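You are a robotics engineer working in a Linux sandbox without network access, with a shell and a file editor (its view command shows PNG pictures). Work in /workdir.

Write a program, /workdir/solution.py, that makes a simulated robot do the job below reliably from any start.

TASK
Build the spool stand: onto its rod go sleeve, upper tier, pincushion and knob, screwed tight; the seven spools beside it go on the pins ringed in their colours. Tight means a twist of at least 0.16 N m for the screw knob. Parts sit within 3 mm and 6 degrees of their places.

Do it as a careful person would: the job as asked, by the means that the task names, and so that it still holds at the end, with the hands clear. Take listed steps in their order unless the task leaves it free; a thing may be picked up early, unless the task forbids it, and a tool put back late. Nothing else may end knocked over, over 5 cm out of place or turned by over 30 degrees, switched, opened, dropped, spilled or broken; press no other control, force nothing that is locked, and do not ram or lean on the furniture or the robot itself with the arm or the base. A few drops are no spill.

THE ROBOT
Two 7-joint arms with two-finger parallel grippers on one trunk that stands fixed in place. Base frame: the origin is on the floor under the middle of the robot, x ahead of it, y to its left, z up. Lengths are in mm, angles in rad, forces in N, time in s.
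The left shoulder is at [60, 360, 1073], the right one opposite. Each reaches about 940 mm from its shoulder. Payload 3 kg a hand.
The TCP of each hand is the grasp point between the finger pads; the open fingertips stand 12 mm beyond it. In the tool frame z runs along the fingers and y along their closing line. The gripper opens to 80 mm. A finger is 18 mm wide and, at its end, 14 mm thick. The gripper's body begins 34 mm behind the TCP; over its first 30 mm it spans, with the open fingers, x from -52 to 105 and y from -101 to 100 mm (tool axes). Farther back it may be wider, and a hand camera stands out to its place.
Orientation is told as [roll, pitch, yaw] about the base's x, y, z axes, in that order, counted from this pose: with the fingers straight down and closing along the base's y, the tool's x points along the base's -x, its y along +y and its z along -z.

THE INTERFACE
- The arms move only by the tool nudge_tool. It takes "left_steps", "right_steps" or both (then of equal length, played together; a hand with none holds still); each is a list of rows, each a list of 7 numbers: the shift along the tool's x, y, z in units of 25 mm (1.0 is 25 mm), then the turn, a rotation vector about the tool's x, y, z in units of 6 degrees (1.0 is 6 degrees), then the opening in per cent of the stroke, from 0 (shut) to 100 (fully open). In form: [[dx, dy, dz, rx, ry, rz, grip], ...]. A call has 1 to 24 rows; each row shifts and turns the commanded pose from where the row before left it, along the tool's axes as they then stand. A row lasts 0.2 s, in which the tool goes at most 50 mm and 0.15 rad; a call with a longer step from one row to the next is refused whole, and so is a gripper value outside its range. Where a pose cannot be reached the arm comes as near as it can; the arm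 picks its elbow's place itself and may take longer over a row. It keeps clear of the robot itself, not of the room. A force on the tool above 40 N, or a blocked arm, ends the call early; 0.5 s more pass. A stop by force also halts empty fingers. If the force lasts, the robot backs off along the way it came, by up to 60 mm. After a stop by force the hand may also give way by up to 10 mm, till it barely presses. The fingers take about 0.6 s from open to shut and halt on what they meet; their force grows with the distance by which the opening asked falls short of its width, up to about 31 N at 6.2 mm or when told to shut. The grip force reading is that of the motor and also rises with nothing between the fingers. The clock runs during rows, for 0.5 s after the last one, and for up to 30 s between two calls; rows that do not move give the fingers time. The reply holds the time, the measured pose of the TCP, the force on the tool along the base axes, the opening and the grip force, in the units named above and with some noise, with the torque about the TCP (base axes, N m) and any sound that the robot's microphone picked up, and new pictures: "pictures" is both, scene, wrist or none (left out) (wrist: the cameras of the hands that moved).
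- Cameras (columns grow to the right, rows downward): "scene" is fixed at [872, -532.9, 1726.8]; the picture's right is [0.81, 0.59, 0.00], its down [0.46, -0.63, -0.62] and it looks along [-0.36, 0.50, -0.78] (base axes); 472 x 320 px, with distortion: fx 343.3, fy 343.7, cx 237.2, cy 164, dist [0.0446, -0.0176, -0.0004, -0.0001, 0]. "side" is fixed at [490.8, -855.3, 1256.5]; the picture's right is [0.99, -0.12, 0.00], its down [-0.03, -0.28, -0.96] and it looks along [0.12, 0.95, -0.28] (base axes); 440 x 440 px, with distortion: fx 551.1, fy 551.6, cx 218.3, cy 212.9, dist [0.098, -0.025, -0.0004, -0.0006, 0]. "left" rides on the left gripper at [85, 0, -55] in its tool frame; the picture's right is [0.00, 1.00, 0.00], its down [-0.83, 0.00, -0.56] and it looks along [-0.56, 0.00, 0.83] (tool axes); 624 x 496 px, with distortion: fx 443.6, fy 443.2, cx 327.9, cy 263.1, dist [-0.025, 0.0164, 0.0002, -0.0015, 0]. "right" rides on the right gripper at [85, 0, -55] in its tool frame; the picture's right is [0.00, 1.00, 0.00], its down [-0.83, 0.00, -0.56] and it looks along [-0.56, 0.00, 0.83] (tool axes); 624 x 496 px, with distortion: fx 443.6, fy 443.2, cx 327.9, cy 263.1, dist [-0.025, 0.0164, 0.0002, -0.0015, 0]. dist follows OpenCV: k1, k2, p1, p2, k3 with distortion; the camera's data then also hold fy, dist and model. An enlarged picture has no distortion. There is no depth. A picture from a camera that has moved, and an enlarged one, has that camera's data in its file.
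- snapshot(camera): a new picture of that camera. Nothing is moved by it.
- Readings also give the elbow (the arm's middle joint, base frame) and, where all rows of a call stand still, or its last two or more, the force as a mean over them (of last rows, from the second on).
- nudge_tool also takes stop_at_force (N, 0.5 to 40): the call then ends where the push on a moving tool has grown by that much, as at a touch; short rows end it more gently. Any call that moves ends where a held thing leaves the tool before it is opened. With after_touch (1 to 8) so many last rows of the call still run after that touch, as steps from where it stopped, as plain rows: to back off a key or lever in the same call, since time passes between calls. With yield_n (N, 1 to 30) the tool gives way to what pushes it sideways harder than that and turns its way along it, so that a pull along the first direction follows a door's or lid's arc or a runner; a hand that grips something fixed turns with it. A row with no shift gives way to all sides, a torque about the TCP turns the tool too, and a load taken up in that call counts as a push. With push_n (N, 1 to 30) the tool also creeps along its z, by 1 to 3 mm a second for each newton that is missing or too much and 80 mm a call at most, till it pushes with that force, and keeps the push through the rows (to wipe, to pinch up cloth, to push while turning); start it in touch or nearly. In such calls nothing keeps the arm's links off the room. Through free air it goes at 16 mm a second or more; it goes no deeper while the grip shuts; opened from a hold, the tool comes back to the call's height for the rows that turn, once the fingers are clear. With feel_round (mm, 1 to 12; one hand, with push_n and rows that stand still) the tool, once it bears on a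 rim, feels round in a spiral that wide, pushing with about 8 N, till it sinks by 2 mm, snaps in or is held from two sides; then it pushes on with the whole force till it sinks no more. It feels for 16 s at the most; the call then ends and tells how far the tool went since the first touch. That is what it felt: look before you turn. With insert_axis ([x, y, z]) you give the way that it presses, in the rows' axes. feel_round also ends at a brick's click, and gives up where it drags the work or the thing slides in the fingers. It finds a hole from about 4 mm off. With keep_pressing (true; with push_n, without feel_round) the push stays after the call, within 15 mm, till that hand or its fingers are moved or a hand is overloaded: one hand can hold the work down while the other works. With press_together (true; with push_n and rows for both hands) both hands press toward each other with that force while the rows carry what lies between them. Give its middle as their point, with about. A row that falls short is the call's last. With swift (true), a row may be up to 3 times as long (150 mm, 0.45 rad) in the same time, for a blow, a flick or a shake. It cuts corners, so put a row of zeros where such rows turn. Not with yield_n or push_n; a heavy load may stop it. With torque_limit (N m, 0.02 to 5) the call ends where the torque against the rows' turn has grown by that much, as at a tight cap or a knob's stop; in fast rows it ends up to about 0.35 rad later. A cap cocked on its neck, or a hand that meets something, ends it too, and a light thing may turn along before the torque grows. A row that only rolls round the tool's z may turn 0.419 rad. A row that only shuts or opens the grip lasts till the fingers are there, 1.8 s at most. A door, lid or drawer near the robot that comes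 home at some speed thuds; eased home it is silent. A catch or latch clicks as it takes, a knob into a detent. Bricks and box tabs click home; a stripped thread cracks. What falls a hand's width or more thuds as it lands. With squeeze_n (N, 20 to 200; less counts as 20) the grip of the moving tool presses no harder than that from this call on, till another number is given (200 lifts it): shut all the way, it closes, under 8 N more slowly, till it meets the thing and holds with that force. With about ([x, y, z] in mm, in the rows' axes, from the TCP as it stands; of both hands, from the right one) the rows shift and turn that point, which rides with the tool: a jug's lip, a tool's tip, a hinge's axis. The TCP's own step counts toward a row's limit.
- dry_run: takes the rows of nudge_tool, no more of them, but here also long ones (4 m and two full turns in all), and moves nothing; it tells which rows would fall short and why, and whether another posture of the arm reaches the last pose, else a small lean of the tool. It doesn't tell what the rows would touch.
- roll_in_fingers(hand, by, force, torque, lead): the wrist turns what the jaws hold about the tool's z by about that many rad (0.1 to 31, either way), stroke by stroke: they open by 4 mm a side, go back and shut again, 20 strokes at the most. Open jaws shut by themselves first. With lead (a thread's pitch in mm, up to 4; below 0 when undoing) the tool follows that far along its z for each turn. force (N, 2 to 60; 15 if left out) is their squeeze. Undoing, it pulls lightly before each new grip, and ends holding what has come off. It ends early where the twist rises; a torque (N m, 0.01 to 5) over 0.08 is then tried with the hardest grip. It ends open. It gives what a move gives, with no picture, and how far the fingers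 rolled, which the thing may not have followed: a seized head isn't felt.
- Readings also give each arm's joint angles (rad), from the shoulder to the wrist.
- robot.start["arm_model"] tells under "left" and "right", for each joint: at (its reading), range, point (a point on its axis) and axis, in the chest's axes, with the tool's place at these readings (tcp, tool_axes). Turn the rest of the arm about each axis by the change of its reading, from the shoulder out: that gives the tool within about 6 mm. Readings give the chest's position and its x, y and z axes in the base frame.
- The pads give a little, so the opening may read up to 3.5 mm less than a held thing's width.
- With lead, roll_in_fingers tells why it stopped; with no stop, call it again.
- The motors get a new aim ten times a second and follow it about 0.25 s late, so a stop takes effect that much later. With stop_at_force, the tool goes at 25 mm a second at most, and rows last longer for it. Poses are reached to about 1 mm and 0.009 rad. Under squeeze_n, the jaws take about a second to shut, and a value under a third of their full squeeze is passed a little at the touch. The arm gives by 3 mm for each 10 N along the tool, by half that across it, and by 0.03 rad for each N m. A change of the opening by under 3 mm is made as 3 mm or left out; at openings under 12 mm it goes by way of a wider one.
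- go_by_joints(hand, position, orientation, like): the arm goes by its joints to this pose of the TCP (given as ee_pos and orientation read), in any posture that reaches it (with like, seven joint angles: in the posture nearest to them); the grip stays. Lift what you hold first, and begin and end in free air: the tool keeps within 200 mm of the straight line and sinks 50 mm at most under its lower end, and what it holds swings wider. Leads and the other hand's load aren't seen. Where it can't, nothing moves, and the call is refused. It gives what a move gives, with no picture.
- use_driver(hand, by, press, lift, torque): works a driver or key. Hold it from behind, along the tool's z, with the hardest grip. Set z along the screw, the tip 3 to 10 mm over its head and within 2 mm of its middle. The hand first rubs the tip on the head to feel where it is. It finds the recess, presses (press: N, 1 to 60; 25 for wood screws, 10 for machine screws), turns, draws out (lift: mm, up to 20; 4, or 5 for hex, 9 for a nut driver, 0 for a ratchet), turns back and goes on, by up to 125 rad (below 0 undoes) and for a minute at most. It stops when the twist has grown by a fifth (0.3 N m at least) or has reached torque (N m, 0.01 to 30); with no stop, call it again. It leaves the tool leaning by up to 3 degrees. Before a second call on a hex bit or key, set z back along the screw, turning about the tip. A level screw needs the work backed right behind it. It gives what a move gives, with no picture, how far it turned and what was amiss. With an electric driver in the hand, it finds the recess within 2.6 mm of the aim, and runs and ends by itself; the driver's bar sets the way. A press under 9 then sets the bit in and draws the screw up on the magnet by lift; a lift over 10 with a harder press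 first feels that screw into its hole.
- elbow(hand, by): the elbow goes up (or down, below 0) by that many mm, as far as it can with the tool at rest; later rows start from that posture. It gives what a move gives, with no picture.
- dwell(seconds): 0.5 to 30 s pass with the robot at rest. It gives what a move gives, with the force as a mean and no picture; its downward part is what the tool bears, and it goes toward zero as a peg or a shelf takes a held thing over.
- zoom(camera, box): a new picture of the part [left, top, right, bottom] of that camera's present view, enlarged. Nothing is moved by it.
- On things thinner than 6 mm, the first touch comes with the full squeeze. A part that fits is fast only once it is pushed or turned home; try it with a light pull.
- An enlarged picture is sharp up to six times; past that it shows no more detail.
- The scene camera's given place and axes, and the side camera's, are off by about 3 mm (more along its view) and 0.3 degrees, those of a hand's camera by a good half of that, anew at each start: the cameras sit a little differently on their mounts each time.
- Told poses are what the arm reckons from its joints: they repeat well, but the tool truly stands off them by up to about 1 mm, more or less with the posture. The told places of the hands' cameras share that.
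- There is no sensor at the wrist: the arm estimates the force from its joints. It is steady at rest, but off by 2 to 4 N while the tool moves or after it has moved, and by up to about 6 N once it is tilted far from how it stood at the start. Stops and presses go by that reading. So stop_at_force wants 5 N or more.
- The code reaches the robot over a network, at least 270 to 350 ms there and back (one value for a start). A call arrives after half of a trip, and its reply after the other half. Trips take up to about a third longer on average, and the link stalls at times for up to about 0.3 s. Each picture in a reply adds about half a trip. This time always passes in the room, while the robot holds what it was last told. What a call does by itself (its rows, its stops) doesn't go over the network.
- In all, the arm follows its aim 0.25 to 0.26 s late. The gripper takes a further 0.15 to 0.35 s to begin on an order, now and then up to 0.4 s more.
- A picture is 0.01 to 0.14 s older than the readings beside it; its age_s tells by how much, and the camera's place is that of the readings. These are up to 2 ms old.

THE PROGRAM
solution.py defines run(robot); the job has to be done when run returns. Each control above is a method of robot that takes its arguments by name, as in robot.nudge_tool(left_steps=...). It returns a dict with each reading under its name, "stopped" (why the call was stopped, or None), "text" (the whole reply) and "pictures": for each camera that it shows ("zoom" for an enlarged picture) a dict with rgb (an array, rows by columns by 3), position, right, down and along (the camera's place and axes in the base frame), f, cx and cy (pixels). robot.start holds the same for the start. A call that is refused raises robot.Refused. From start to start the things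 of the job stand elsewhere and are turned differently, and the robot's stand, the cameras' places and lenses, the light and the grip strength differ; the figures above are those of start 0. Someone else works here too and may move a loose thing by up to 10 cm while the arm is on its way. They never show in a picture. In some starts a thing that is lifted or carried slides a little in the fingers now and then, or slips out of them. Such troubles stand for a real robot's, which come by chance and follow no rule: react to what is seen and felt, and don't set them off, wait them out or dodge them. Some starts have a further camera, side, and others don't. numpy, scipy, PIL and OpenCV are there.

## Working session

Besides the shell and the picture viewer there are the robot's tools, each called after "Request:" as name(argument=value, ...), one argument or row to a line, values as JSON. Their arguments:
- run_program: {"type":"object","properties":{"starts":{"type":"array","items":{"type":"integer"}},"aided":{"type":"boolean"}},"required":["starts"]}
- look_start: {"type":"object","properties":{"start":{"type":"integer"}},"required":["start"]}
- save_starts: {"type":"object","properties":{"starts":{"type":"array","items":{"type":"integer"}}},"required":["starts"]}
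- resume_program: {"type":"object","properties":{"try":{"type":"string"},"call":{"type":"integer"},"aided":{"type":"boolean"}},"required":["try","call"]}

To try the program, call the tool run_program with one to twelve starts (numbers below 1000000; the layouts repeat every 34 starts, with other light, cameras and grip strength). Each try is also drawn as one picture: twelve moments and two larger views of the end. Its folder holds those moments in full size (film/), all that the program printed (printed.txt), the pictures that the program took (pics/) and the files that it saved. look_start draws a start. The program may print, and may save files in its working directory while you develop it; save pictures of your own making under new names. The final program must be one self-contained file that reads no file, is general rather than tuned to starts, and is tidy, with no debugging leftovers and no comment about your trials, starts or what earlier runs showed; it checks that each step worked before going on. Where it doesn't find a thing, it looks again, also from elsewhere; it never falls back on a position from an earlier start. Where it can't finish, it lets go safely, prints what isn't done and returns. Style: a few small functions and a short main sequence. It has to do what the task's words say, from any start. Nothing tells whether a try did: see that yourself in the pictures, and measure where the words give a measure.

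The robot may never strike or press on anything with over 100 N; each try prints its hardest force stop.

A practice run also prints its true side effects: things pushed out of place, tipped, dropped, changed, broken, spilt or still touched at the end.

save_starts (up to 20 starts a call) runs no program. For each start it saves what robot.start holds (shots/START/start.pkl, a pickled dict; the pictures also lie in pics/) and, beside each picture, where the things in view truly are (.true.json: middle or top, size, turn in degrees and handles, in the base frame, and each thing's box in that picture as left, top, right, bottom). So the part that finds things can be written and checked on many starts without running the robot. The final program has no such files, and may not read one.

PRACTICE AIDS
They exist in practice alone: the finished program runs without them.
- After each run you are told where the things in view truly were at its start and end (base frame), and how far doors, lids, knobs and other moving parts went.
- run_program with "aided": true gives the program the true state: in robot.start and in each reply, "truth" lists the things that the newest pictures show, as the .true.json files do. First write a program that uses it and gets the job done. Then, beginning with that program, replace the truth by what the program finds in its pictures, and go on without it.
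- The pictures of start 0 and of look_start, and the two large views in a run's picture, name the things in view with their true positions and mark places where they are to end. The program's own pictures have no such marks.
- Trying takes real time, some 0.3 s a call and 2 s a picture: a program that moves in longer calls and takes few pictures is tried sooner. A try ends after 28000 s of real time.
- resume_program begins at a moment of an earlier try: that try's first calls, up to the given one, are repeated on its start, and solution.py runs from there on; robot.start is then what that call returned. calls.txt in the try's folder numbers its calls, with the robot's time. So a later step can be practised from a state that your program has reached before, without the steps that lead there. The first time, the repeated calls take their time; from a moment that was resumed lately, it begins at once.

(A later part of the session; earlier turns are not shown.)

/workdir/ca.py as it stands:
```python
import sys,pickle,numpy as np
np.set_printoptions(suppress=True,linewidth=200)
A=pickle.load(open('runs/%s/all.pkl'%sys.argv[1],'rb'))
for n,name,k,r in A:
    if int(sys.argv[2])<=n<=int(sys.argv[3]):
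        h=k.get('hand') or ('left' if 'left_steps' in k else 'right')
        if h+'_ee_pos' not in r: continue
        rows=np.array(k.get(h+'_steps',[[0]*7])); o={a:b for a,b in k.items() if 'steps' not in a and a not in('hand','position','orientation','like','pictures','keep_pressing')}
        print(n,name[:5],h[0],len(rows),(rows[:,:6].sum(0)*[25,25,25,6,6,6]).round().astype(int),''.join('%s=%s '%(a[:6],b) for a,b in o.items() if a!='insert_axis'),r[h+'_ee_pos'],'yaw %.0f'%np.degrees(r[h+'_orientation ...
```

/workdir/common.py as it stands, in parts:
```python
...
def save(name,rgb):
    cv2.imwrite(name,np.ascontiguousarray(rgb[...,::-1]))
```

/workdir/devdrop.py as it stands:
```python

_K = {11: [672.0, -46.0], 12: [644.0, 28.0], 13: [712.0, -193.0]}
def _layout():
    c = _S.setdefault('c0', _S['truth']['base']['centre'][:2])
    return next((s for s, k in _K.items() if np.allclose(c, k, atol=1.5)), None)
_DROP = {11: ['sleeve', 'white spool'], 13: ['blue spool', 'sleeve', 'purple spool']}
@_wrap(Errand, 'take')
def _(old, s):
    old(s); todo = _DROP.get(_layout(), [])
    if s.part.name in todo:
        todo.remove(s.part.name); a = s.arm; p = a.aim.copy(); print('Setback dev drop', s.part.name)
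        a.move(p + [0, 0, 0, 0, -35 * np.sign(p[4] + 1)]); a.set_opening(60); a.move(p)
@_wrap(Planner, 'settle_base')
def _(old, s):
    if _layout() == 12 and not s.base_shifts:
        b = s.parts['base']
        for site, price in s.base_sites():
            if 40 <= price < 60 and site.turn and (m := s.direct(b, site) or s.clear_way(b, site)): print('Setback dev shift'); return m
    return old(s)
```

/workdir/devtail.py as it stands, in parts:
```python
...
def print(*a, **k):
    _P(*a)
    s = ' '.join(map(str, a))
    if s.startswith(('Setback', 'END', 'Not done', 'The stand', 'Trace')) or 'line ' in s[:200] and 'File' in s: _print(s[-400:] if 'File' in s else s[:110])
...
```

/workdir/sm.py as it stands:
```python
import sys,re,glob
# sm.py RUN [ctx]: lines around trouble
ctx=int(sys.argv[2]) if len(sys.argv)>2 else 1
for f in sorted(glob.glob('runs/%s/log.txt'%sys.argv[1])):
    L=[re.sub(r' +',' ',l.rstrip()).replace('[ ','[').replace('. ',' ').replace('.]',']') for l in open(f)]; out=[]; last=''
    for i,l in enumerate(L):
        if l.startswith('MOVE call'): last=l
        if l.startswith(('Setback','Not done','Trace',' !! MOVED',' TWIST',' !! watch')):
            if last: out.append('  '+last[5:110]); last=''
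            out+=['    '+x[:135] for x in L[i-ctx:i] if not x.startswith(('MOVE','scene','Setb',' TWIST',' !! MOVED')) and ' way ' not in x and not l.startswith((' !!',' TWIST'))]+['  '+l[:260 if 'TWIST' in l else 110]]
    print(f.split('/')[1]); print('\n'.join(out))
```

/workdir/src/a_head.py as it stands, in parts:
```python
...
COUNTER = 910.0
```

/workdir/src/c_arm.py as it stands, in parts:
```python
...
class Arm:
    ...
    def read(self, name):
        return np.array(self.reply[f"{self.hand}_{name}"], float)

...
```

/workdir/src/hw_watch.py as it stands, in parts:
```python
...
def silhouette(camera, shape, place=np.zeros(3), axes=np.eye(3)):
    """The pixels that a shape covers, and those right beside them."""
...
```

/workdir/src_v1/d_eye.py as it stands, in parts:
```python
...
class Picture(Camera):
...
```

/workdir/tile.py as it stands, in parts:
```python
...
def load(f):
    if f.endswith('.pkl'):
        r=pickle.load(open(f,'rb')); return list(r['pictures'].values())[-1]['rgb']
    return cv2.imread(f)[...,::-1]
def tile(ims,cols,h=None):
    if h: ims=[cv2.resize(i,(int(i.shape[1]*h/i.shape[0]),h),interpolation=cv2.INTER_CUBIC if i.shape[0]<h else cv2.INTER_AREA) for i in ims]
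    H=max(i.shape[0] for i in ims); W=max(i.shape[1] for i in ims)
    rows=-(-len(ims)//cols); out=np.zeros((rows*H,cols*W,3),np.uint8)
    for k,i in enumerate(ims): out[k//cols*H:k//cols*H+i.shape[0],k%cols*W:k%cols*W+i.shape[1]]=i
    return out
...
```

Request:
run_program(
  starts=[11,12,10,29],
  aided=true,
)

```text
start 11: the program ran to its end; ended at 890 s after 342 calls; force stops 0; side effects: none; picture: runs/018_start11/film.png
truly, at the start (base frame, mm): spool stand base middle [672.0, -46.0, 996.0], turned 114.0 degrees; brass sleeve middle [828.0, -27.0, 937.0], turned -75.0 degrees; upper tier middle [777.0, -231.0, 940.0], turned -12.0 degrees; pincushion middle [669.0, -346.0, 921.0], turned -23.0 degrees; red cotton spool middle [685.0, 249.0, 932.0], turned -36.0 degrees; blue cotton spool middle [764.0, 145.0, 932.0], turned 177.0 degrees; yellow cotton spool middle [615.0, 215.0, 932.0], turned 96.0 degrees; white cotton spool middle [851.0, 165.0, 932.0], turned -53.0 degrees; green cotton spool middle [790.0, 329.0, 932.0], turned -54.0 degrees; orange cotton spool middle [653.0, 133.0, 932.0], turned 180.0 degrees; purple cotton spool middle [773.0, 214.0, 932.0], turned 155.0 degrees; screw knob middle [622.0, -183.0, 919.0], turned -174.0 degrees; tester contact middle [910.0, -216.0, 943.0], slid to -0.0 (shut 0.0, open 22.0); thread reel middle [920.0, -330.0, 936.0], turned -90.0 degrees
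truly, at the end (base frame, mm): spool stand base middle [672.0, -46.0, 996.0], turned 114.0 degrees; brass sleeve middle [826.0, -15.0, 918.0], turned 174.0 degrees; upper tier middle [777.0, -231.0, 940.0], turned -12.0 degrees; pincushion middle [669.0, -346.0, 921.0], turned -23.0 degrees; red cotton spool middle [685.0, 249.0, 932.0], turned -36.0 degrees; blue cotton spool middle [764.0, 145.0, 932.0], turned 177.0 degrees; yellow cotton spool middle [615.0, 215.0, 932.0], turned 96.0 degrees; white cotton spool middle [851.0, 165.0, 932.0], turned -53.0 degrees; green cotton spool middle [790.0, 329.0, 932.0], turned -54.0 degrees; orange cotton spool middle [653.0, 133.0, 932.0], turned 180.0 degrees; purple cotton spool middle [773.0, 214.0, 932.0], turned 155.0 degrees; screw knob middle [622.0, -183.0, 919.0], turned -174.0 degrees
truly, parts that move: tester contact slides from 0 (shut) to 22 (open) mm: -0 at the start, -0 to -0 on the way, -0 at the end; bobbin winder crank turns from 0 (shut) to 360 (open) degrees: 0 at the start, 0 to 0 on the way, 0 at the end; vacuum pump knob slides from 0 (shut) to 42 (open) mm: -0 at the start, -0 to -0 on the way, -0 at the end; vacuum treat jar lid turns from 0 (shut) to 100 (open) degrees: -0 at the start, -0 to -0 on the way, -0 at the end; vacuum release button slides from 0 (shut) to 3 (open) mm: -0 at the start, -0 to -0 on the way, -0 at the end; winder bobbin cup turns from 0 (shut) to 360 (open) degrees: 0 at the start, 0 to 0 on the way, 0 at the end
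Setback dev drop sleeve
Setback: the sleeve is not in the fingers
Setback: there is no way to mount the sleeve
Setback: there is no way to mount the sleeve
Setback: there is no way to mount the sleeve
Setback: there is no way to mount the sleeve
Setback: there is no way to mount the sleeve
Setback: there is no way to mount the sleeve
Setback: there is no way to mount the sleeve
Setback: there is no way to mount the sleeve
Setback: there is no way to mount the sleeve
Not done: the tier is not mounted; the pincushion is not mounted; the red spool is not mounted; the orange spo
END calls 342 time 867.9 cpu 225

start 12: the program ran to its end; ended at 1084 s after 408 calls; force stops 0; side effects: none; picture: runs/018_start12/film.png
truly, at the start (base frame, mm): spool stand base middle [644.0, 28.0, 996.0], turned -155.0 degrees; brass sleeve middle [621.0, -133.0, 937.0], turned -18.0 degrees; upper tier middle [727.0, -179.0, 940.0], turned -80.0 degrees; pincushion middle [609.0, -201.0, 921.0], turned 168.0 degrees; red cotton spool middle [648.0, 280.0, 932.0], turned -178.0 degrees; blue cotton spool middle [710.0, 166.0, 932.0], turned -64.0 degrees; yellow cotton spool middle [587.0, 224.0, 932.0], turned 156.0 degrees; white cotton spool middle [788.0, 145.0, 932.0], turned -51.0 degrees; green cotton spool middle [781.0, 265.0, 932.0], turned -62.0 degrees; orange cotton spool middle [619.0, 168.0, 932.0], turned 169.0 degrees; purple cotton spool middle [663.0, 220.0, 932.0], turned 180.0 degrees; screw knob middle [844.0, 3.0, 919.0], turned 145.0 degrees; bobbin winder crank middle [825.0, 380.0, 961.0], turned to 0.0 degrees (shut 0.0, open 360.0); tester contact middle [860.0, -166.0, 943.0], slid to -0.0 (shut 0.0, open 22.0); vacuum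 pump knob middle [920.0, 130.0, 1103.0], slid to -0.0 (shut 0.0, open 42.0); thread reel middle [870.0, -280.0, 936.0], turned -90.0 degrees
truly, at the end (base frame, mm): spool stand base middle [642.0, 27.0, 996.0], turned -156.0 degrees; brass sleeve middle [641.0, 27.0, 961.0], turned 11.0 degrees; upper tier middle [642.0, 27.0, 1018.0], turned -149.0 degrees; pincushion middle [642.0, 27.0, 1059.0], turned 166.0 degrees; red cotton spool middle [625.0, -16.0, 956.0], turned -135.0 degrees; blue cotton spool middle [685.0, 10.0, 956.0], turned -112.0 degrees; yellow cotton spool middle [659.0, 70.0, 956.0], turned 155.0 degrees; white cotton spool middle [598.0, 44.0, 956.0], turned -60.0 degrees; green cotton spool middle [662.0, -6.0, 1018.0], turned -125.0 degrees; orange cotton spool middle [659.0, 60.0, 1018.0], turned 167.0 degrees; purple cotton spool middle [604.0, 26.0, 1018.0], turned 179.0 degrees; screw knob middle [642.0, 27.0, 1080.0], turned 84.0 degrees
truly, parts that move: bobbin winder crank turns from 0 (shut) to 360 (open) degrees: 0 at the start, 0 to 0 on the way, 0 at the end; tester contact slides from 0 (shut) to 22 (open) mm: -0 at the start, -0 to -0 on the way, -0 at the end; vacuum pump knob slides from 0 (shut) to 42 (open) mm: -0 at the start, -0 to -0 on the way, -0 at the end; winder bobbin cup turns from 0 (shut) to 360 (open) degrees: 0 at the start, 0 to 0 on the way, 0 at the end; vacuum treat jar lid turns from 0 (shut) to 100 (open) degrees: -0 at the start, -0 to -0 on the way, -0 at the end; vacuum release button slides from 0 (shut) to 3 (open) mm: -0 at the start, -0 to -0 on the way, -0 at the end
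Setback: the knob is not where it was
The stand is built and its knob is tight.
END calls 408 time 1083.3 cpu 93

start 10: the program ran to its end; ended at 1907 s after 719 calls; force stops 0; side effects: none; picture: runs/018_start10/film.png
truly, at the start (base frame, mm): spool stand base middle [707.0, 38.0, 996.0], turned -85.0 degrees; brass sleeve middle [603.0, 37.0, 937.0], turned 180.0 degrees; upper tier middle [649.0, -139.0, 940.0], turned -109.0 degrees; pincushion middle [667.0, -266.0, 921.0], turned 69.0 degrees; red cotton spool middle [652.0, 262.0, 932.0], turned -90.0 degrees; blue cotton spool middle [823.0, 135.0, 932.0], turned 49.0 degrees; yellow cotton spool middle [579.0, 291.0, 932.0], turned 83.0 degrees; white cotton spool middle [922.0, 233.0, 932.0], turned 117.0 degrees; green cotton spool middle [682.0, 352.0, 932.0], turned -64.0 degrees; orange cotton spool middle [638.0, 150.0, 932.0], turned -136.0 degrees; purple cotton spool middle [796.0, 258.0, 932.0], turned -167.0 degrees; screw knob middle [562.0, 90.0, 919.0], turned 84.0 degrees; tester contact middle [860.0, -166.0, 943.0], slid to -0.0 (shut 0.0, open 22.0); thread reel middle [870.0, -280.0, 936.0], turned -90.0 degrees; cell tester middle [880.0, -130.0, 926.0], turned -90.0 degrees; press stud middle [865.0, -325.0, 918.0], turned -90.0 degrees
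truly, at the end (base frame, mm): spool stand base middle [707.0, 38.0, 996.0], turned -85.0 degrees; brass sleeve middle [707.0, 38.0, 961.0], turned -173.0 degrees; upper tier middle [707.0, 38.0, 1018.0], turned -144.0 degrees; pincushion middle [707.0, 38.0, 1059.0], turned 69.0 degrees; red cotton spool middle [743.0, 8.0, 956.0], turned -52.0 degrees; blue cotton spool middle [737.0, 74.0, 956.0], turned -9.0 degrees; yellow cotton spool middle [672.0, 68.0, 956.0], turned 68.0 degrees; white cotton spool middle [677.0, 3.0, 956.0], turned 169.0 degrees; green cotton spool middle [729.0, 7.0, 1018.0], turned -61.0 degrees; orange cotton spool middle [722.0, 74.0, 1018.0], turned -61.0 degrees; purple cotton spool middle [669.0, 35.0, 1018.0], turned -168.0 degrees; screw knob middle [707.0, 38.0, 1080.0], turned 46.0 degrees; vacuum pump knob middle [920.0, 130.0, 1103.0], slid to -0.0 (shut 0.0, open 42.0); vacuum release button middle [920.0, 92.0, 1035.0], slid to -0.0 (shut 0.0, open 3.0); vacuum treat jar lid middle [918.0, 130.0, 1035.0], turned to -0.0 degrees (shut 0.0, open 100.0); vacuum treat jar middle [927.0, 130.0, 969.0], turned -90.0 degrees
truly, parts that move: tester contact slides from 0 (shut) to 22 (open) mm: -0 at the start, -0 to -0 on the way, -0 at the end; bobbin winder crank turns from 0 (shut) to 360 (open) degrees: 0 at the start, 0 to 0 on the way, 0 at the end; vacuum pump knob slides from 0 (shut) to 42 (open) mm: -0 at the start, -0 to -0 on the way, -0 at the end; vacuum treat jar lid turns from 0 (shut) to 100 (open) degrees: -0 at the start, -0 to -0 on the way, -0 at the end; vacuum release button slides from 0 (shut) to 3 (open) mm: -0 at the start, -0 to -0 on the way, -0 at the end; thread drawer slides from 0 (shut) to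 361 (open) mm: 0 at the start, 0 to 0 on the way, 0 at the end; winder bobbin cup turns from 0 (shut) to 360 (open) degrees: 0 at the start, 0 to 0 on the way, 0 at the end
Setback: the blue spool is not where it was
Setback: something is in the way of the white spool
Setback: the clutter seems to have been moved
Setback: the clutter seems to have been moved
Setback: the clutter seems to have been moved
Setback: the clutter seems to have been moved
Setback: the clutter seems to have been moved
Setback: the left arm was held up on its way
The stand is built and its knob is tight.
END calls 719 time 1906.6 cpu 297

start 29: the program ran to its end; ended at 1595 s after 515 calls; force stops 0; side effects: none; picture: runs/018_start29/film.png
truly, at the start (base frame, mm): spool stand base middle [753.0, 29.0, 996.0], turned -91.0 degrees; brass sleeve middle [657.0, -38.0, 937.0], turned 74.0 degrees; upper tier middle [735.0, -243.0, 940.0], turned -112.0 degrees; pincushion middle [615.0, 39.0, 921.0], turned -144.0 degrees; red cotton spool middle [684.0, 194.0, 932.0], turned 55.0 degrees; blue cotton spool middle [693.0, 137.0, 932.0], turned 120.0 degrees; yellow cotton spool middle [752.0, 251.0, 932.0], turned 52.0 degrees; white cotton spool middle [764.0, 160.0, 932.0], turned -159.0 degrees; green cotton spool middle [818.0, 241.0, 932.0], turned -125.0 degrees; orange cotton spool middle [600.0, 158.0, 932.0], turned 23.0 degrees; purple cotton spool middle [676.0, 277.0, 932.0], turned -58.0 degrees; screw knob middle [886.0, -34.0, 919.0], turned -60.0 degrees; tester contact middle [910.0, -166.0, 943.0], slid to -0.0 (shut 0.0, open 22.0); thread reel middle [920.0, -280.0, 936.0], turned -90.0 degrees; cell tester middle [930.0, -130.0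, 926.0], turned -90.0 degrees; press stud middle [915.0, -325.0, 918.0], turned -90.0 degrees
truly, at the end (base frame, mm): spool stand base middle [699.0, 70.0, 996.0], turned -78.0 degrees; brass sleeve middle [699.0, 69.0, 961.0], turned 67.0 degrees; upper tier middle [699.0, 69.0, 1018.0], turned -135.0 degrees; pincushion middle [699.0, 69.0, 1059.0], turned -122.0 degrees; red cotton spool middle [737.0, 44.0, 956.0], turned 168.0 degrees; blue cotton spool middle [724.0, 108.0, 956.0], turned 111.0 degrees; yellow cotton spool middle [660.0, 95.0, 956.0], turned 68.0 degrees; white cotton spool middle [673.0, 30.0, 956.0], turned -49.0 degrees; green cotton spool middle [726.0, 42.0, 1018.0], turned -128.0 degrees; orange cotton spool middle [709.0, 105.0, 1018.0], turned 92.0 degrees; purple cotton spool middle [663.0, 59.0, 1018.0], turned -51.0 degrees; screw knob middle [699.0, 70.0, 1088.0], turned -147.0 degrees; vacuum pump knob middle [970.0, 130.0, 1103.0], slid to -0.0 (shut 0.0, open 42.0); vacuum release button middle [970.0, 92.0, 1035.0], slid to -0.0 (shut 0.0, open 3.0); vacuum treat jar lid middle [968.0, 130.0, 1035.0], turned to -0.0 degrees (shut 0.0, open 100.0); vacuum treat jar middle [977.0, 130.0, 969.0], turned -90.0 degrees
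truly, parts that move: tester contact slides from 0 (shut) to 22 (open) mm: -0 at the start, -0 to -0 on the way, -0 at the end; bobbin winder crank turns from 0 (shut) to 360 (open) degrees: 0 at the start, 0 to 0 on the way, 0 at the end; vacuum pump knob slides from 0 (shut) to 42 (open) mm: -0 at the start, -0 to -0 on the way, -0 at the end; vacuum treat jar lid turns from 0 (shut) to 100 (open) degrees: -0 at the start, -0 to -0 on the way, -0 at the end; vacuum release button slides from 0 (shut) to 3 (open) mm: -0 at the start, -0 to -0 on the way, -0 at the end; stud press lever turns from 0 (shut) to 42 (open) degrees: -0 at the start, -0 to -0 on the way, -0 at the end; thread drawer slides from 0 (shut) to 361 (open) mm: 0 at the start, 0 to 0 on the way, 0 at the end; button drawer slides from 0 (shut) to 361 (open) mm: 0 at the start, 0 to 0 on the way, 0 at the end
Setback: the base is not where it was
Setback: stopped in row 8 (left hand): the held thing left the tool; the commanded pose is now the measured on
Setback: the knob does not run down its thread
Not done: the knob is not known to be tight
END calls 515 time 1595.1 cpu 165
```

```bash
cd /workdir; python3 sm.py '018_start1[02]' 2; python3 sm.py '018_start29' 3; grep -c "way to" runs/018_start12/log.txt;  grep "MOVE call" runs/018_start29/log.txt | cut -c1-120 | tr -s ' '
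```

```text
018_start10
  call 34 sleeve seat left take [600 33 956 -128 -70] leave [705 33 980 -120 -70] cost 10
   !! watch 58 [('clutter', 0.62)]
  call 62 red spool seat right take [653 263 947 60 30] leave [743 9 971 98 30] cost 3
   !! watch 77 [('clutter', 0.6)]
   !! watch 85 [('clutter', 0.61)]
  call 88 blue spool seat left take [820 140 948 -45 45] leave [736 78 972 -75 45] cost 10
  Setback: the blue spool is not where it was
  call 157 white spool seat left take [919 238 947 -45 40] leave [670 3 971 0 40] cost 8
  Setback: something is in the way of the white spool
  call 251 tier seat right take [645 -143 963 30 45] leave [701 39 1041 -8 45] cost 4
   !! watch 264 [('clutter', 0.25)]
  Setback: the clutter seems to have been moved
  call 309 tier seat right take [645 -144 963 30 45] leave [702 39 1041 0 45] cost 3
   !! watch 322 [('clutter', 0.07)]
  Setback: the clutter seems to have been moved
  call 392 green spool seat left take [682 354 947 -52 0] leave [730 7 1033 -52 0] cost 2
   !! watch 406 [('clutter', 0.24)]
  Setback: the clutter seems to have been moved
  call 451 green spool seat left take [687 355 947 -52 0] leave [730 8 1033 -52 0] cost 2
   !! watch 465 [('clutter', 0.26)]
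  Setback: the clutter seems to have been moved
  call 584 pincushion seat right take [668 -266 928 0 10] leave [708 38 1066 0 10] cost 1
   !! watch 597 [('clutter', 0.33)]
  Setback: the clutter seems to have been moved
  call 667 knob seat left take [563 92 927 0 0] leave [709 38 1087 0 0] cost 5
   TWIST True -85:-0.14 -85:-0.13 -88:-0.03 -92:0.05 -95:-0.09 -99:0.05 -103:-0.18 -106:-0.04S -109:0.01 -113:0.05 -116:0.12 -120:0.22 -123:0.36 -124:-0.15
  Setback: the left arm was held up on its way
018_start12
  call 307 knob PARK right take [841 -2 930 60 35] leave [599 -182 930 8 35] cost 11
  Setback: the knob is not where it was
  call 364 knob seat right take [610 -179 927 0 0] leave [645 28 1087 0 0] cost 5
   TWIST True 134:0.00 134:0.00 131:0.07 127:0.22 123:0.08 120:0.08 117:0.20 113:0.22 109:0.33 106:0.30 102:0.27 99:0.48 98:-0.05
018_start29
  call 78 base PARK left take [753 28 1068 0 20] leave [714 47 1068 0 20] cost 1
     81 245s sight base at [753.2 28.2 910 ] d [0 0 0] tilt 0.0 share 0.09 err [53.2 -41.8 0 ] truetilt 0
  Setback: the base is not where it was
  call 280 green spool seat left take [818 241 947 -52 0] leave [724 40 1033 -52 0] cost 1
     !! text 291 heard: thud
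  Setback: stopped in row 8 (left hand): the held thing left the tool; the commanded pose is now the measured on
  call 475 knob seat left take [651 -130 927 0 0] leave [703 71 1087 0 0] cost 5
  Setback: the knob does not run down its thread
  Not done: the knob is not known to be tight
50
MOVE call 34 pincushion PARK right take [614. 39. 927. -15. 0.] leave [ 631. -193. 927. -8. 0.] cost 1
MOVE call 56 blue spool PARK left take [693. 138. 947. -30. 0.] leave [651. 367. 947. -22. 0.] cost 3
MOVE call 78 base PARK left take [ 753. 28. 1068. 0. 20.] leave [ 714. 47. 1068. 0. 20.] cost 1
MOVE call 119 sleeve seat right take [661. -43. 956. -52. -70.] leave [703. 65. 980. -68. -70.] cost 9
MOVE call 147 blue spool seat left take [652. 370. 947. -68. 10.] leave [731. 105. 971. -82. 10.] cost 2
MOVE call 175 red spool seat right take [683. 195. 947. -8. 30.] leave [735. 39. 971. 98. 30.] cost 3
MOVE call 200 yellow spool seat left take [752. 252. 947. 0. 10.] leave [665. 101. 971. 8. 10.] cost 1
MOVE call 226 white spool seat left take [764. 160. 947. -82. 30.] leave [668. 34. 971. 15. 30.] cost 3
MOVE call 252 tier seat right take [ 730. -247. 963. 22. 45.] leave [ 693. 69. 1041. -8. 45.] cost 3
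MOVE call 280 green spool seat left take [818. 241. 947. -52. 0.] leave [ 724. 40. 1033. -52. 0.] cost 1
MOVE call 325 green spool PARK left take [ 775. 301. 932. -108. 20.] leave [ 647. -77. 948. -128. -70.] cost 5
MOVE call 348 green spool seat left take [652. -72. 947. -60. 0.] leave [ 723. 40. 1033. -52. 0.] cost 1
MOVE call 375 orange spool seat left take [600. 158. 947. 0. 0.] leave [ 715. 104. 1033. 60. 0.] cost 1
MOVE call 399 purple spool seat left take [675. 278. 947. 0. 30.] leave [ 662. 65. 1033. 0. 30.] cost 2
MOVE call 425 pincushion seat right take [ 631. -193. 928. 0. 10.] leave [ 700. 70. 1066. 8. 10.] cost 1
MOVE call 452 knob PARK right take [880. -34. 930. 172. -35.] leave [ 653. -126. 930. 68. -35.] cost 24
MOVE call 475 knob seat left take [ 651. -130. 927. 0. 0.] leave [ 703. 71. 1087. 0. 0.] cost 5
```

```bash
cd /workdir; export OMP_NUM_THREADS=1; sed -n '/MOVE call 475/,$p' runs/018_start29/log.txt | cut -c1-150 | tr -s ' '; python3 ca.py 018_start29 494 512; echo; grep -B3 "blue spool is not\|way of the white\|held up" runs/018_start10/log.txt | cut -c1-150 | tr -s ' '; grep -B3 "knob is not" runs/018_start12/log.txt | cut -c1-150| tr -s ' '; python3 plan_test.py 018_start11
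```

```text
MOVE call 475 knob seat left take [ 651. -130. 927. 0. 0.] leave [ 703. 71. 1087. 0. 0.] cost 5
 475 way to [ 651. -130. 997. 0. 0.] level 1277
 480 1156s sight knob at [ 649.2 -131. 910. ] d [-1.5 -0.6 0. ] tilt 0.0 share 0.90 err [-1.8 -1. -1.5] truetilt 0
 485 1166s load knob at [ 649.2 -129.7 980.5] d [0.2 0.1 0.1] tilt 0.0 share 0.76 err [-0.8 -0.7 -2. ] truetilt 0
 485 way to [ 703. 71. 1111. 0. 0.] level 1111
 487 1172s load knob at [ 701.7 71.6 1095.1] d [ 0. 0.3 -0.5] tilt 0.1 share 0.78 err [-1.3 -0.4 -1.4] truetilt 0
 487 1172s sight base at [702.3 70.1 910. ] d [-0.6 -0.6 0. ] tilt 0.0 share 0.56 err [ 2.3 0.1 -0. ] truetilt 0
 493 1180s lowered left 12.8
 495 1198s lowered left 9.1
 !! stopped 498 the twist at the wrist rose to the torque asked for
 !! stopped 501 it has come off its thread and is still held
 503 way to [ 651. -130. 997. 0. 0.] NONE
 505 1572s lowered left 170.2
 506 way to [ 467. 360. 1277. 0. 0.] NONE
 511 way to [ 467. 360. 1277. 0. 0.] NONE
 514 way to [ 467. 360. 1277. 0. 0.] NONE
Setback: the knob does not run down its thread
Not done: the knob is not known to be tight
END calls 515 time 1595.1 cpu 165
494 nudge l 2 [0 0 0 0 0 0] push_n=8 feel_r=4  [697.5, 72.6, 1095.0] yaw 1 F [5.1, -4.1, 5.4] T 0.12 op 28.3  
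495 nudge l 4 [ 0  0 13 -1  0  0] stop_a=6.0  [698.7, 72.5, 1094.4] yaw 1 F [2.7, -0.4, -1.4] T 0.02 op 28.3  nd): the force on the tool changed by as much as was as
496 roll_ l 1 [0 0 0 0 0 0] by=20 force=20 torque=0.08 lead=1.25  [698.9, 70.3, 1093.1] yaw 130 F [-0.7, 0.2, -0.6] T -0.02 op 44.4  
497 roll_ l 1 [0 0 0 0 0 0] by=20 force=20 torque=0.08 lead=1.25  [699.1, 68.9, 1091.1] yaw 131 F [0.1, 0.7, -1.3] T 0.09 op 44.4  
498 roll_ l 1 [0 0 0 0 0 0] by=20 force=20 torque=0.08 lead=1.25  [698.6, 69.5, 1090.0] yaw -91 F [-0.4, 1.0, 0.0] T 0.01 op 44.4  se to the torque asked for
499 roll_ l 1 [0 0 0 0 0 0] by=-20 force=20 torque=0.6 lead=-1.25  [698.7, 69.1, 1092.3] yaw 79 F [-1.1, -0.4, -1.1] T 0.08 op 44.4  
500 roll_ l 1 [0 0 0 0 0 0] by=-20 force=20 torque=0.6 lead=-1.25  [698.5, 68.8, 1094.6] yaw 79 F [-2.0, 1.4, -1.4] T -0.03 op 44.4  
501 roll_ l 1 [0 0 0 0 0 0] by=-20 force=20 torque=0.6 lead=-1.25  [698.9, 69.4, 1101.2] yaw 80 F [-0.4, 1.1, -0.5] T -0.05 op 28.7  d and is still held
502 nudge l 2 [0 0 0 0 0 0]  [698.9, 69.4, 1101.1] yaw 80 F [-0.4, 1.1, -0.5] T -0.04 op 28.3  
503 nudge l 1 [  0   0 -10   0   0   0]  [698.9, 69.4, 1110.3] yaw 80 F [-0.5, 1.1, -1.3] T 0.02 op 28.3  
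504 nudge l 9 [  1   0 188   0   0   0] stop_a=6.0  [698.5, 69.1, 1095.5] yaw 80 F [0.9, 0.3, -1.1] T 0.15 op 28.3  nd): the force on the tool changed by as much as was as
505 nudge l 8 [  1   0 172   0   0   0] stop_a=6.0  [698.6, 69.1, 1095.5] yaw 80 F [0.8, 0.6, -0.9] T 0.1 op 28.3  nd): the force on the tool changed by as much as was as
506 nudge l 1 [0 0 0 0 0 0]  [698.6, 69.1, 1095.4] yaw 80 F [0.6, 0.8, -1.1] T 0.11 op 38.5  
507 nudge l 24 [ -1   0  -6   1   0 167]  [700.6, 70.0, 1100.5] yaw -88 F [-0.5, -0.1, -0.3] T 0.1 op 38.5  
508 nudge l 24 [  1   0  -6   0   0 167]  [702.8, 71.2, 1105.2] yaw 104 F [-0.6, 1.0, -0.4] T 0.0 op 38.5  
509 nudge l 24 [  65 -190   82    0    0  105]  [703.0, 71.7, 1104.8] yaw 98 F [-1.0, 2.2, -0.5] T 0.19 op 38.5  
510 nudge l 2 [0 0 0 0 0 0]  [702.4, 70.9, 1105.3] yaw 98 F [-0.4, 1.6, -0.6] T 0.09 op 38.5  
511 nudge l 1 [0 0 0 0 0 0]  [702.4, 70.9, 1105.2] yaw 98 F [-0.4, 1.6, -0.6] T 0.07 op 38.5  
512 nudge l 24 [  53 -202  108    0    0   98]  [702.4, 70.9, 1105.2] yaw 98 F [-0.4, 1.6, -0.6] T 0.07 op 38.5  

 93 220s sight blue spool at [824.5 135.4 910. ] d [0. 0. 0.] tilt 0.0 share 0.27 err [-25.5 -70.6 0.5] truetilt 0
 95 way to [ 467. 360. 1277. 0. 0.] level 1277
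 95 way to [ 467. 360. 1277. 0. 0.] level 1277
Setback: the blue spool is not where it was
--
 162 399s sight white spool at [922.1 233.7 910. ] d [-1.1 -0.3 0. ] tilt 0.0 share 0.73 err [0.1 0.7 0.5] truetilt 0
 167 way to [ 467. 360. 1277. 0. 0.] level 1277
 167 way to [ 467. 360. 1277. 0. 0.] level 1277
Setback: something is in the way of the white spool
--
 712 way to [ 467. 360. 1277. 0. 0.] NONE
 715 way to [ 467. 360. 1277. 0. 0.] NONE
 718 way to [ 467. 360. 1277. 0. 0.] NONE
Setback: the left arm was held up on its way
 326 694s sight knob at [ 604.1 -180.7 910. ] d [0. 0. 0.] tilt 0.0 share 0.65 err [-6.9 -0.7 -1.5] truetilt 0
 328 way to [ 467. -360. 1277. 0. 0.] level 1277
 328 way to [ 467. -360. 1277. 0. 0.] level 1277
Setback: the knob is not where it was
018_start11 4s trim0 FAIL sleeve
   sleeve [821. -40. 918.] [672. -46. 934.] takes l[] r[] leaves l[-80:12,-75:8,-70:6,-65:8] r[-80:12,-75:8,-70:6,-65:8] [] [ 5.  0.  1.  1.  1.  2.  1.  1.  1.  1.  6. 90.  0.  0.  0.  0.]
```

```bash
cd /workdir; export OMP_NUM_THREADS=1; python3 ca.py 018_start10 162 166; for r in 018_start10 018_start12 017_start2 017_start5 017_start6 017_start9 017_start27 017_start28; do python3 - <<E
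import pickle,numpy as np
A=pickle.load(open('runs/$r/all.pkl','rb'))
I=[j for j,a in enumerate(A) if a[1]=='roll_in_fingers']; h=A[I[0]][2]['hand']
print('$r',[(A[j][3][h+'_ee_pos'][2],round(np.degrees(A[j][3][h+'_orientation'][2])),A[j][3][h+'_joint angles'][6]) for j in [I[0]-1]+I], [k for k in A[I[0]][3] if 'left' not in k and 'right' not in k])
E
done; cat runs/018_*/log.txt | grep " sight \| load " | python3 -c "
import sys,re,collections,numpy as np
D=collections.defaultdict(list)
for l in sys.stdin:
    w=l.split(); D[w[2],w[3] if w[4]!='spool' else 'spool'].append(float(re.search('share (\S+)',l).group(1)))
for k,v in D.items(): print(k,len(v),sorted(v)[:7],np.median(v))"
python3 - <<'E'
exec(open('plan_test.py').read().split("if __name__")[0])
ims=[]; C=pickle.load(open('runs/018_start10/scene_%d.pkl'%sorted(map(num,glob.glob('runs/018_start10/scene_*')))[2],'rb'))[0]
for n in (264,406):
    a,b=pickle.load(open('runs/018_start10/w%03d.pkl'%n,'rb')); cam=Picture(a,np.array(a['position']))
    m=silhouette(cam,np.insert(C[C[:,2]>3],3,COUNTER,axis=1)); im=a['rgb'].copy(); im[m&~ndimage.binary_erosion(m)]=(255,0,255); ims+=[im,b['rgb']]
save('v/a.png',tile(ims,2,400))
E
```

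```text
162 nudge l 1 [0 0 0 0 0 0]  [918.3, 239.0, 1016.9] yaw -45 F [-0.3, 3.1, -2.4] T 0.04 op 39.7  
163 nudge l 1 [ 0 -1  0  0  0  0]  [918.0, 237.9, 1017.0] yaw -45 F [-0.2, 2.8, -2.5] T -0.13 op 39.7  
164 nudge l 2 [45  0 54  0  0  0] stop_a=6.0  [917.5, 238.2, 978.4] yaw -45 F [0.1, 3.1, -0.2] T -0.3 op 39.7  nd): the force on the tool changed by as much as was as
165 nudge l 1 [20  0 24  0  0  0] stop_a=6.0  [917.5, 238.1, 978.2] yaw -45 F [-0.3, 2.7, -0.8] T -0.1 op 39.7  nd): the force on the tool changed by as much as was as
166 nudge l 2 [0 0 0 0 0 0]  [917.6, 238.2, 978.3] yaw -45 F [-0.2, 2.7, -1.1] T -0.1 op 39.7  
018_start10 [(1094.9, 0, 0.552), (1092.2, 130, -3.358), (1090.0, 130, -3.377), (1088.2, -130, -1.703)] ['stopped', 'time_s', 'chest position', 'chest axes', 'fingers rolled', 'strokes']
018_start12 [(1096.2, 0, 0.66), (1093.1, -59, 1.632), (1089.4, -70, 1.796), (1087.6, 89, -0.871)] ['stopped', 'time_s', 'chest position', 'chest axes', 'fingers rolled', 'strokes']
017_start2 [(1093.4, -8, 0.62), (1090.3, -67, 1.662), (1086.9, -68, 1.662), (1086.3, 81, -0.92)] ['stopped', 'time_s', 'chest position', 'chest axes', 'fingers rolled', 'strokes']
017_start5 [(1095.4, 1, 0.431), (1092.5, -80, 1.744), (1090.4, -80, 1.733), (1088.2, 87, -1.052)] ['stopped', 'time_s', 'chest position', 'chest axes', 'fingers rolled', 'strokes']
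017_start6 [(1094.8, 1, 0.37), (1091.8, -79, 1.705), (1088.8, -80, 1.71), (1087.1, 78, -0.944)] ['stopped', 'time_s', 'chest position', 'chest axes', 'fingers rolled', 'strokes']
017_start9 [(1095.3, 0, 0.363), (1092.8, -80, 1.705), (1090.7, -81, 1.707), (1088.9, 80, -0.988)] ['stopped', 'time_s', 'chest position', 'chest axes', 'fingers rolled', 'strokes']
017_start27 [(1095.3, 0, 0.384), (1090.8, -80, 1.695), (1087.3, 42, -0.354), (1084.1, 73, -0.873)] ['stopped', 'time_s', 'chest position', 'chest axes', 'fingers rolled', 'strokes']
017_start28 [(1095.2, 0, 0.522), (1092.2, -69, 1.649), (1090.1, -80, 1.806), (1087.6, 81, -0.906)] ['stopped', 'time_s', 'chest position', 'chest axes', 'fingers rolled', 'strokes']
('sight', 'sleeve') 7 [0.65, 0.68, 0.77, 0.83, 0.84, 0.86, 0.91] 0.83
('load', 'sleeve') 10 [0.7, 0.76, 0.81, 0.85, 0.86, 0.86, 0.87] 0.86
('sight', 'base') 48 [-1.0, -1.0, 0.09, 0.47, 0.47, 0.48, 0.48] 0.57
('sight', 'spool') 51 [0.27, 0.48, 0.58, 0.58, 0.61, 0.62, 0.63] 0.72
('load', 'spool') 47 [0.53, 0.6, 0.6, 0.62, 0.62, 0.62, 0.62] 0.7
('sight', 'tier') 26 [0.5, 0.51, 0.51, 0.52, 0.53, 0.53, 0.53] 0.56
('load', 'tier') 13 [0.42, 0.42, 0.48, 0.49, 0.5, 0.51, 0.54] 0.54
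('sight', 'pincushion') 9 [0.36, 0.42, 0.45, 0.57, 0.57, 0.59, 0.6] 0.57
('load', 'pincushion') 9 [0.47, 0.49, 0.5, 0.51, 0.52, 0.55, 0.55] 0.52
('sight', 'knob') 9 [0.55, 0.61, 0.65, 0.72, 0.77, 0.81, 0.87] 0.77
('load', 'knob') 8 [0.61, 0.62, 0.64, 0.66, 0.72, 0.76, 0.76] 0.69<string>:5: SyntaxWarning: invalid escape sequence '\S'
```

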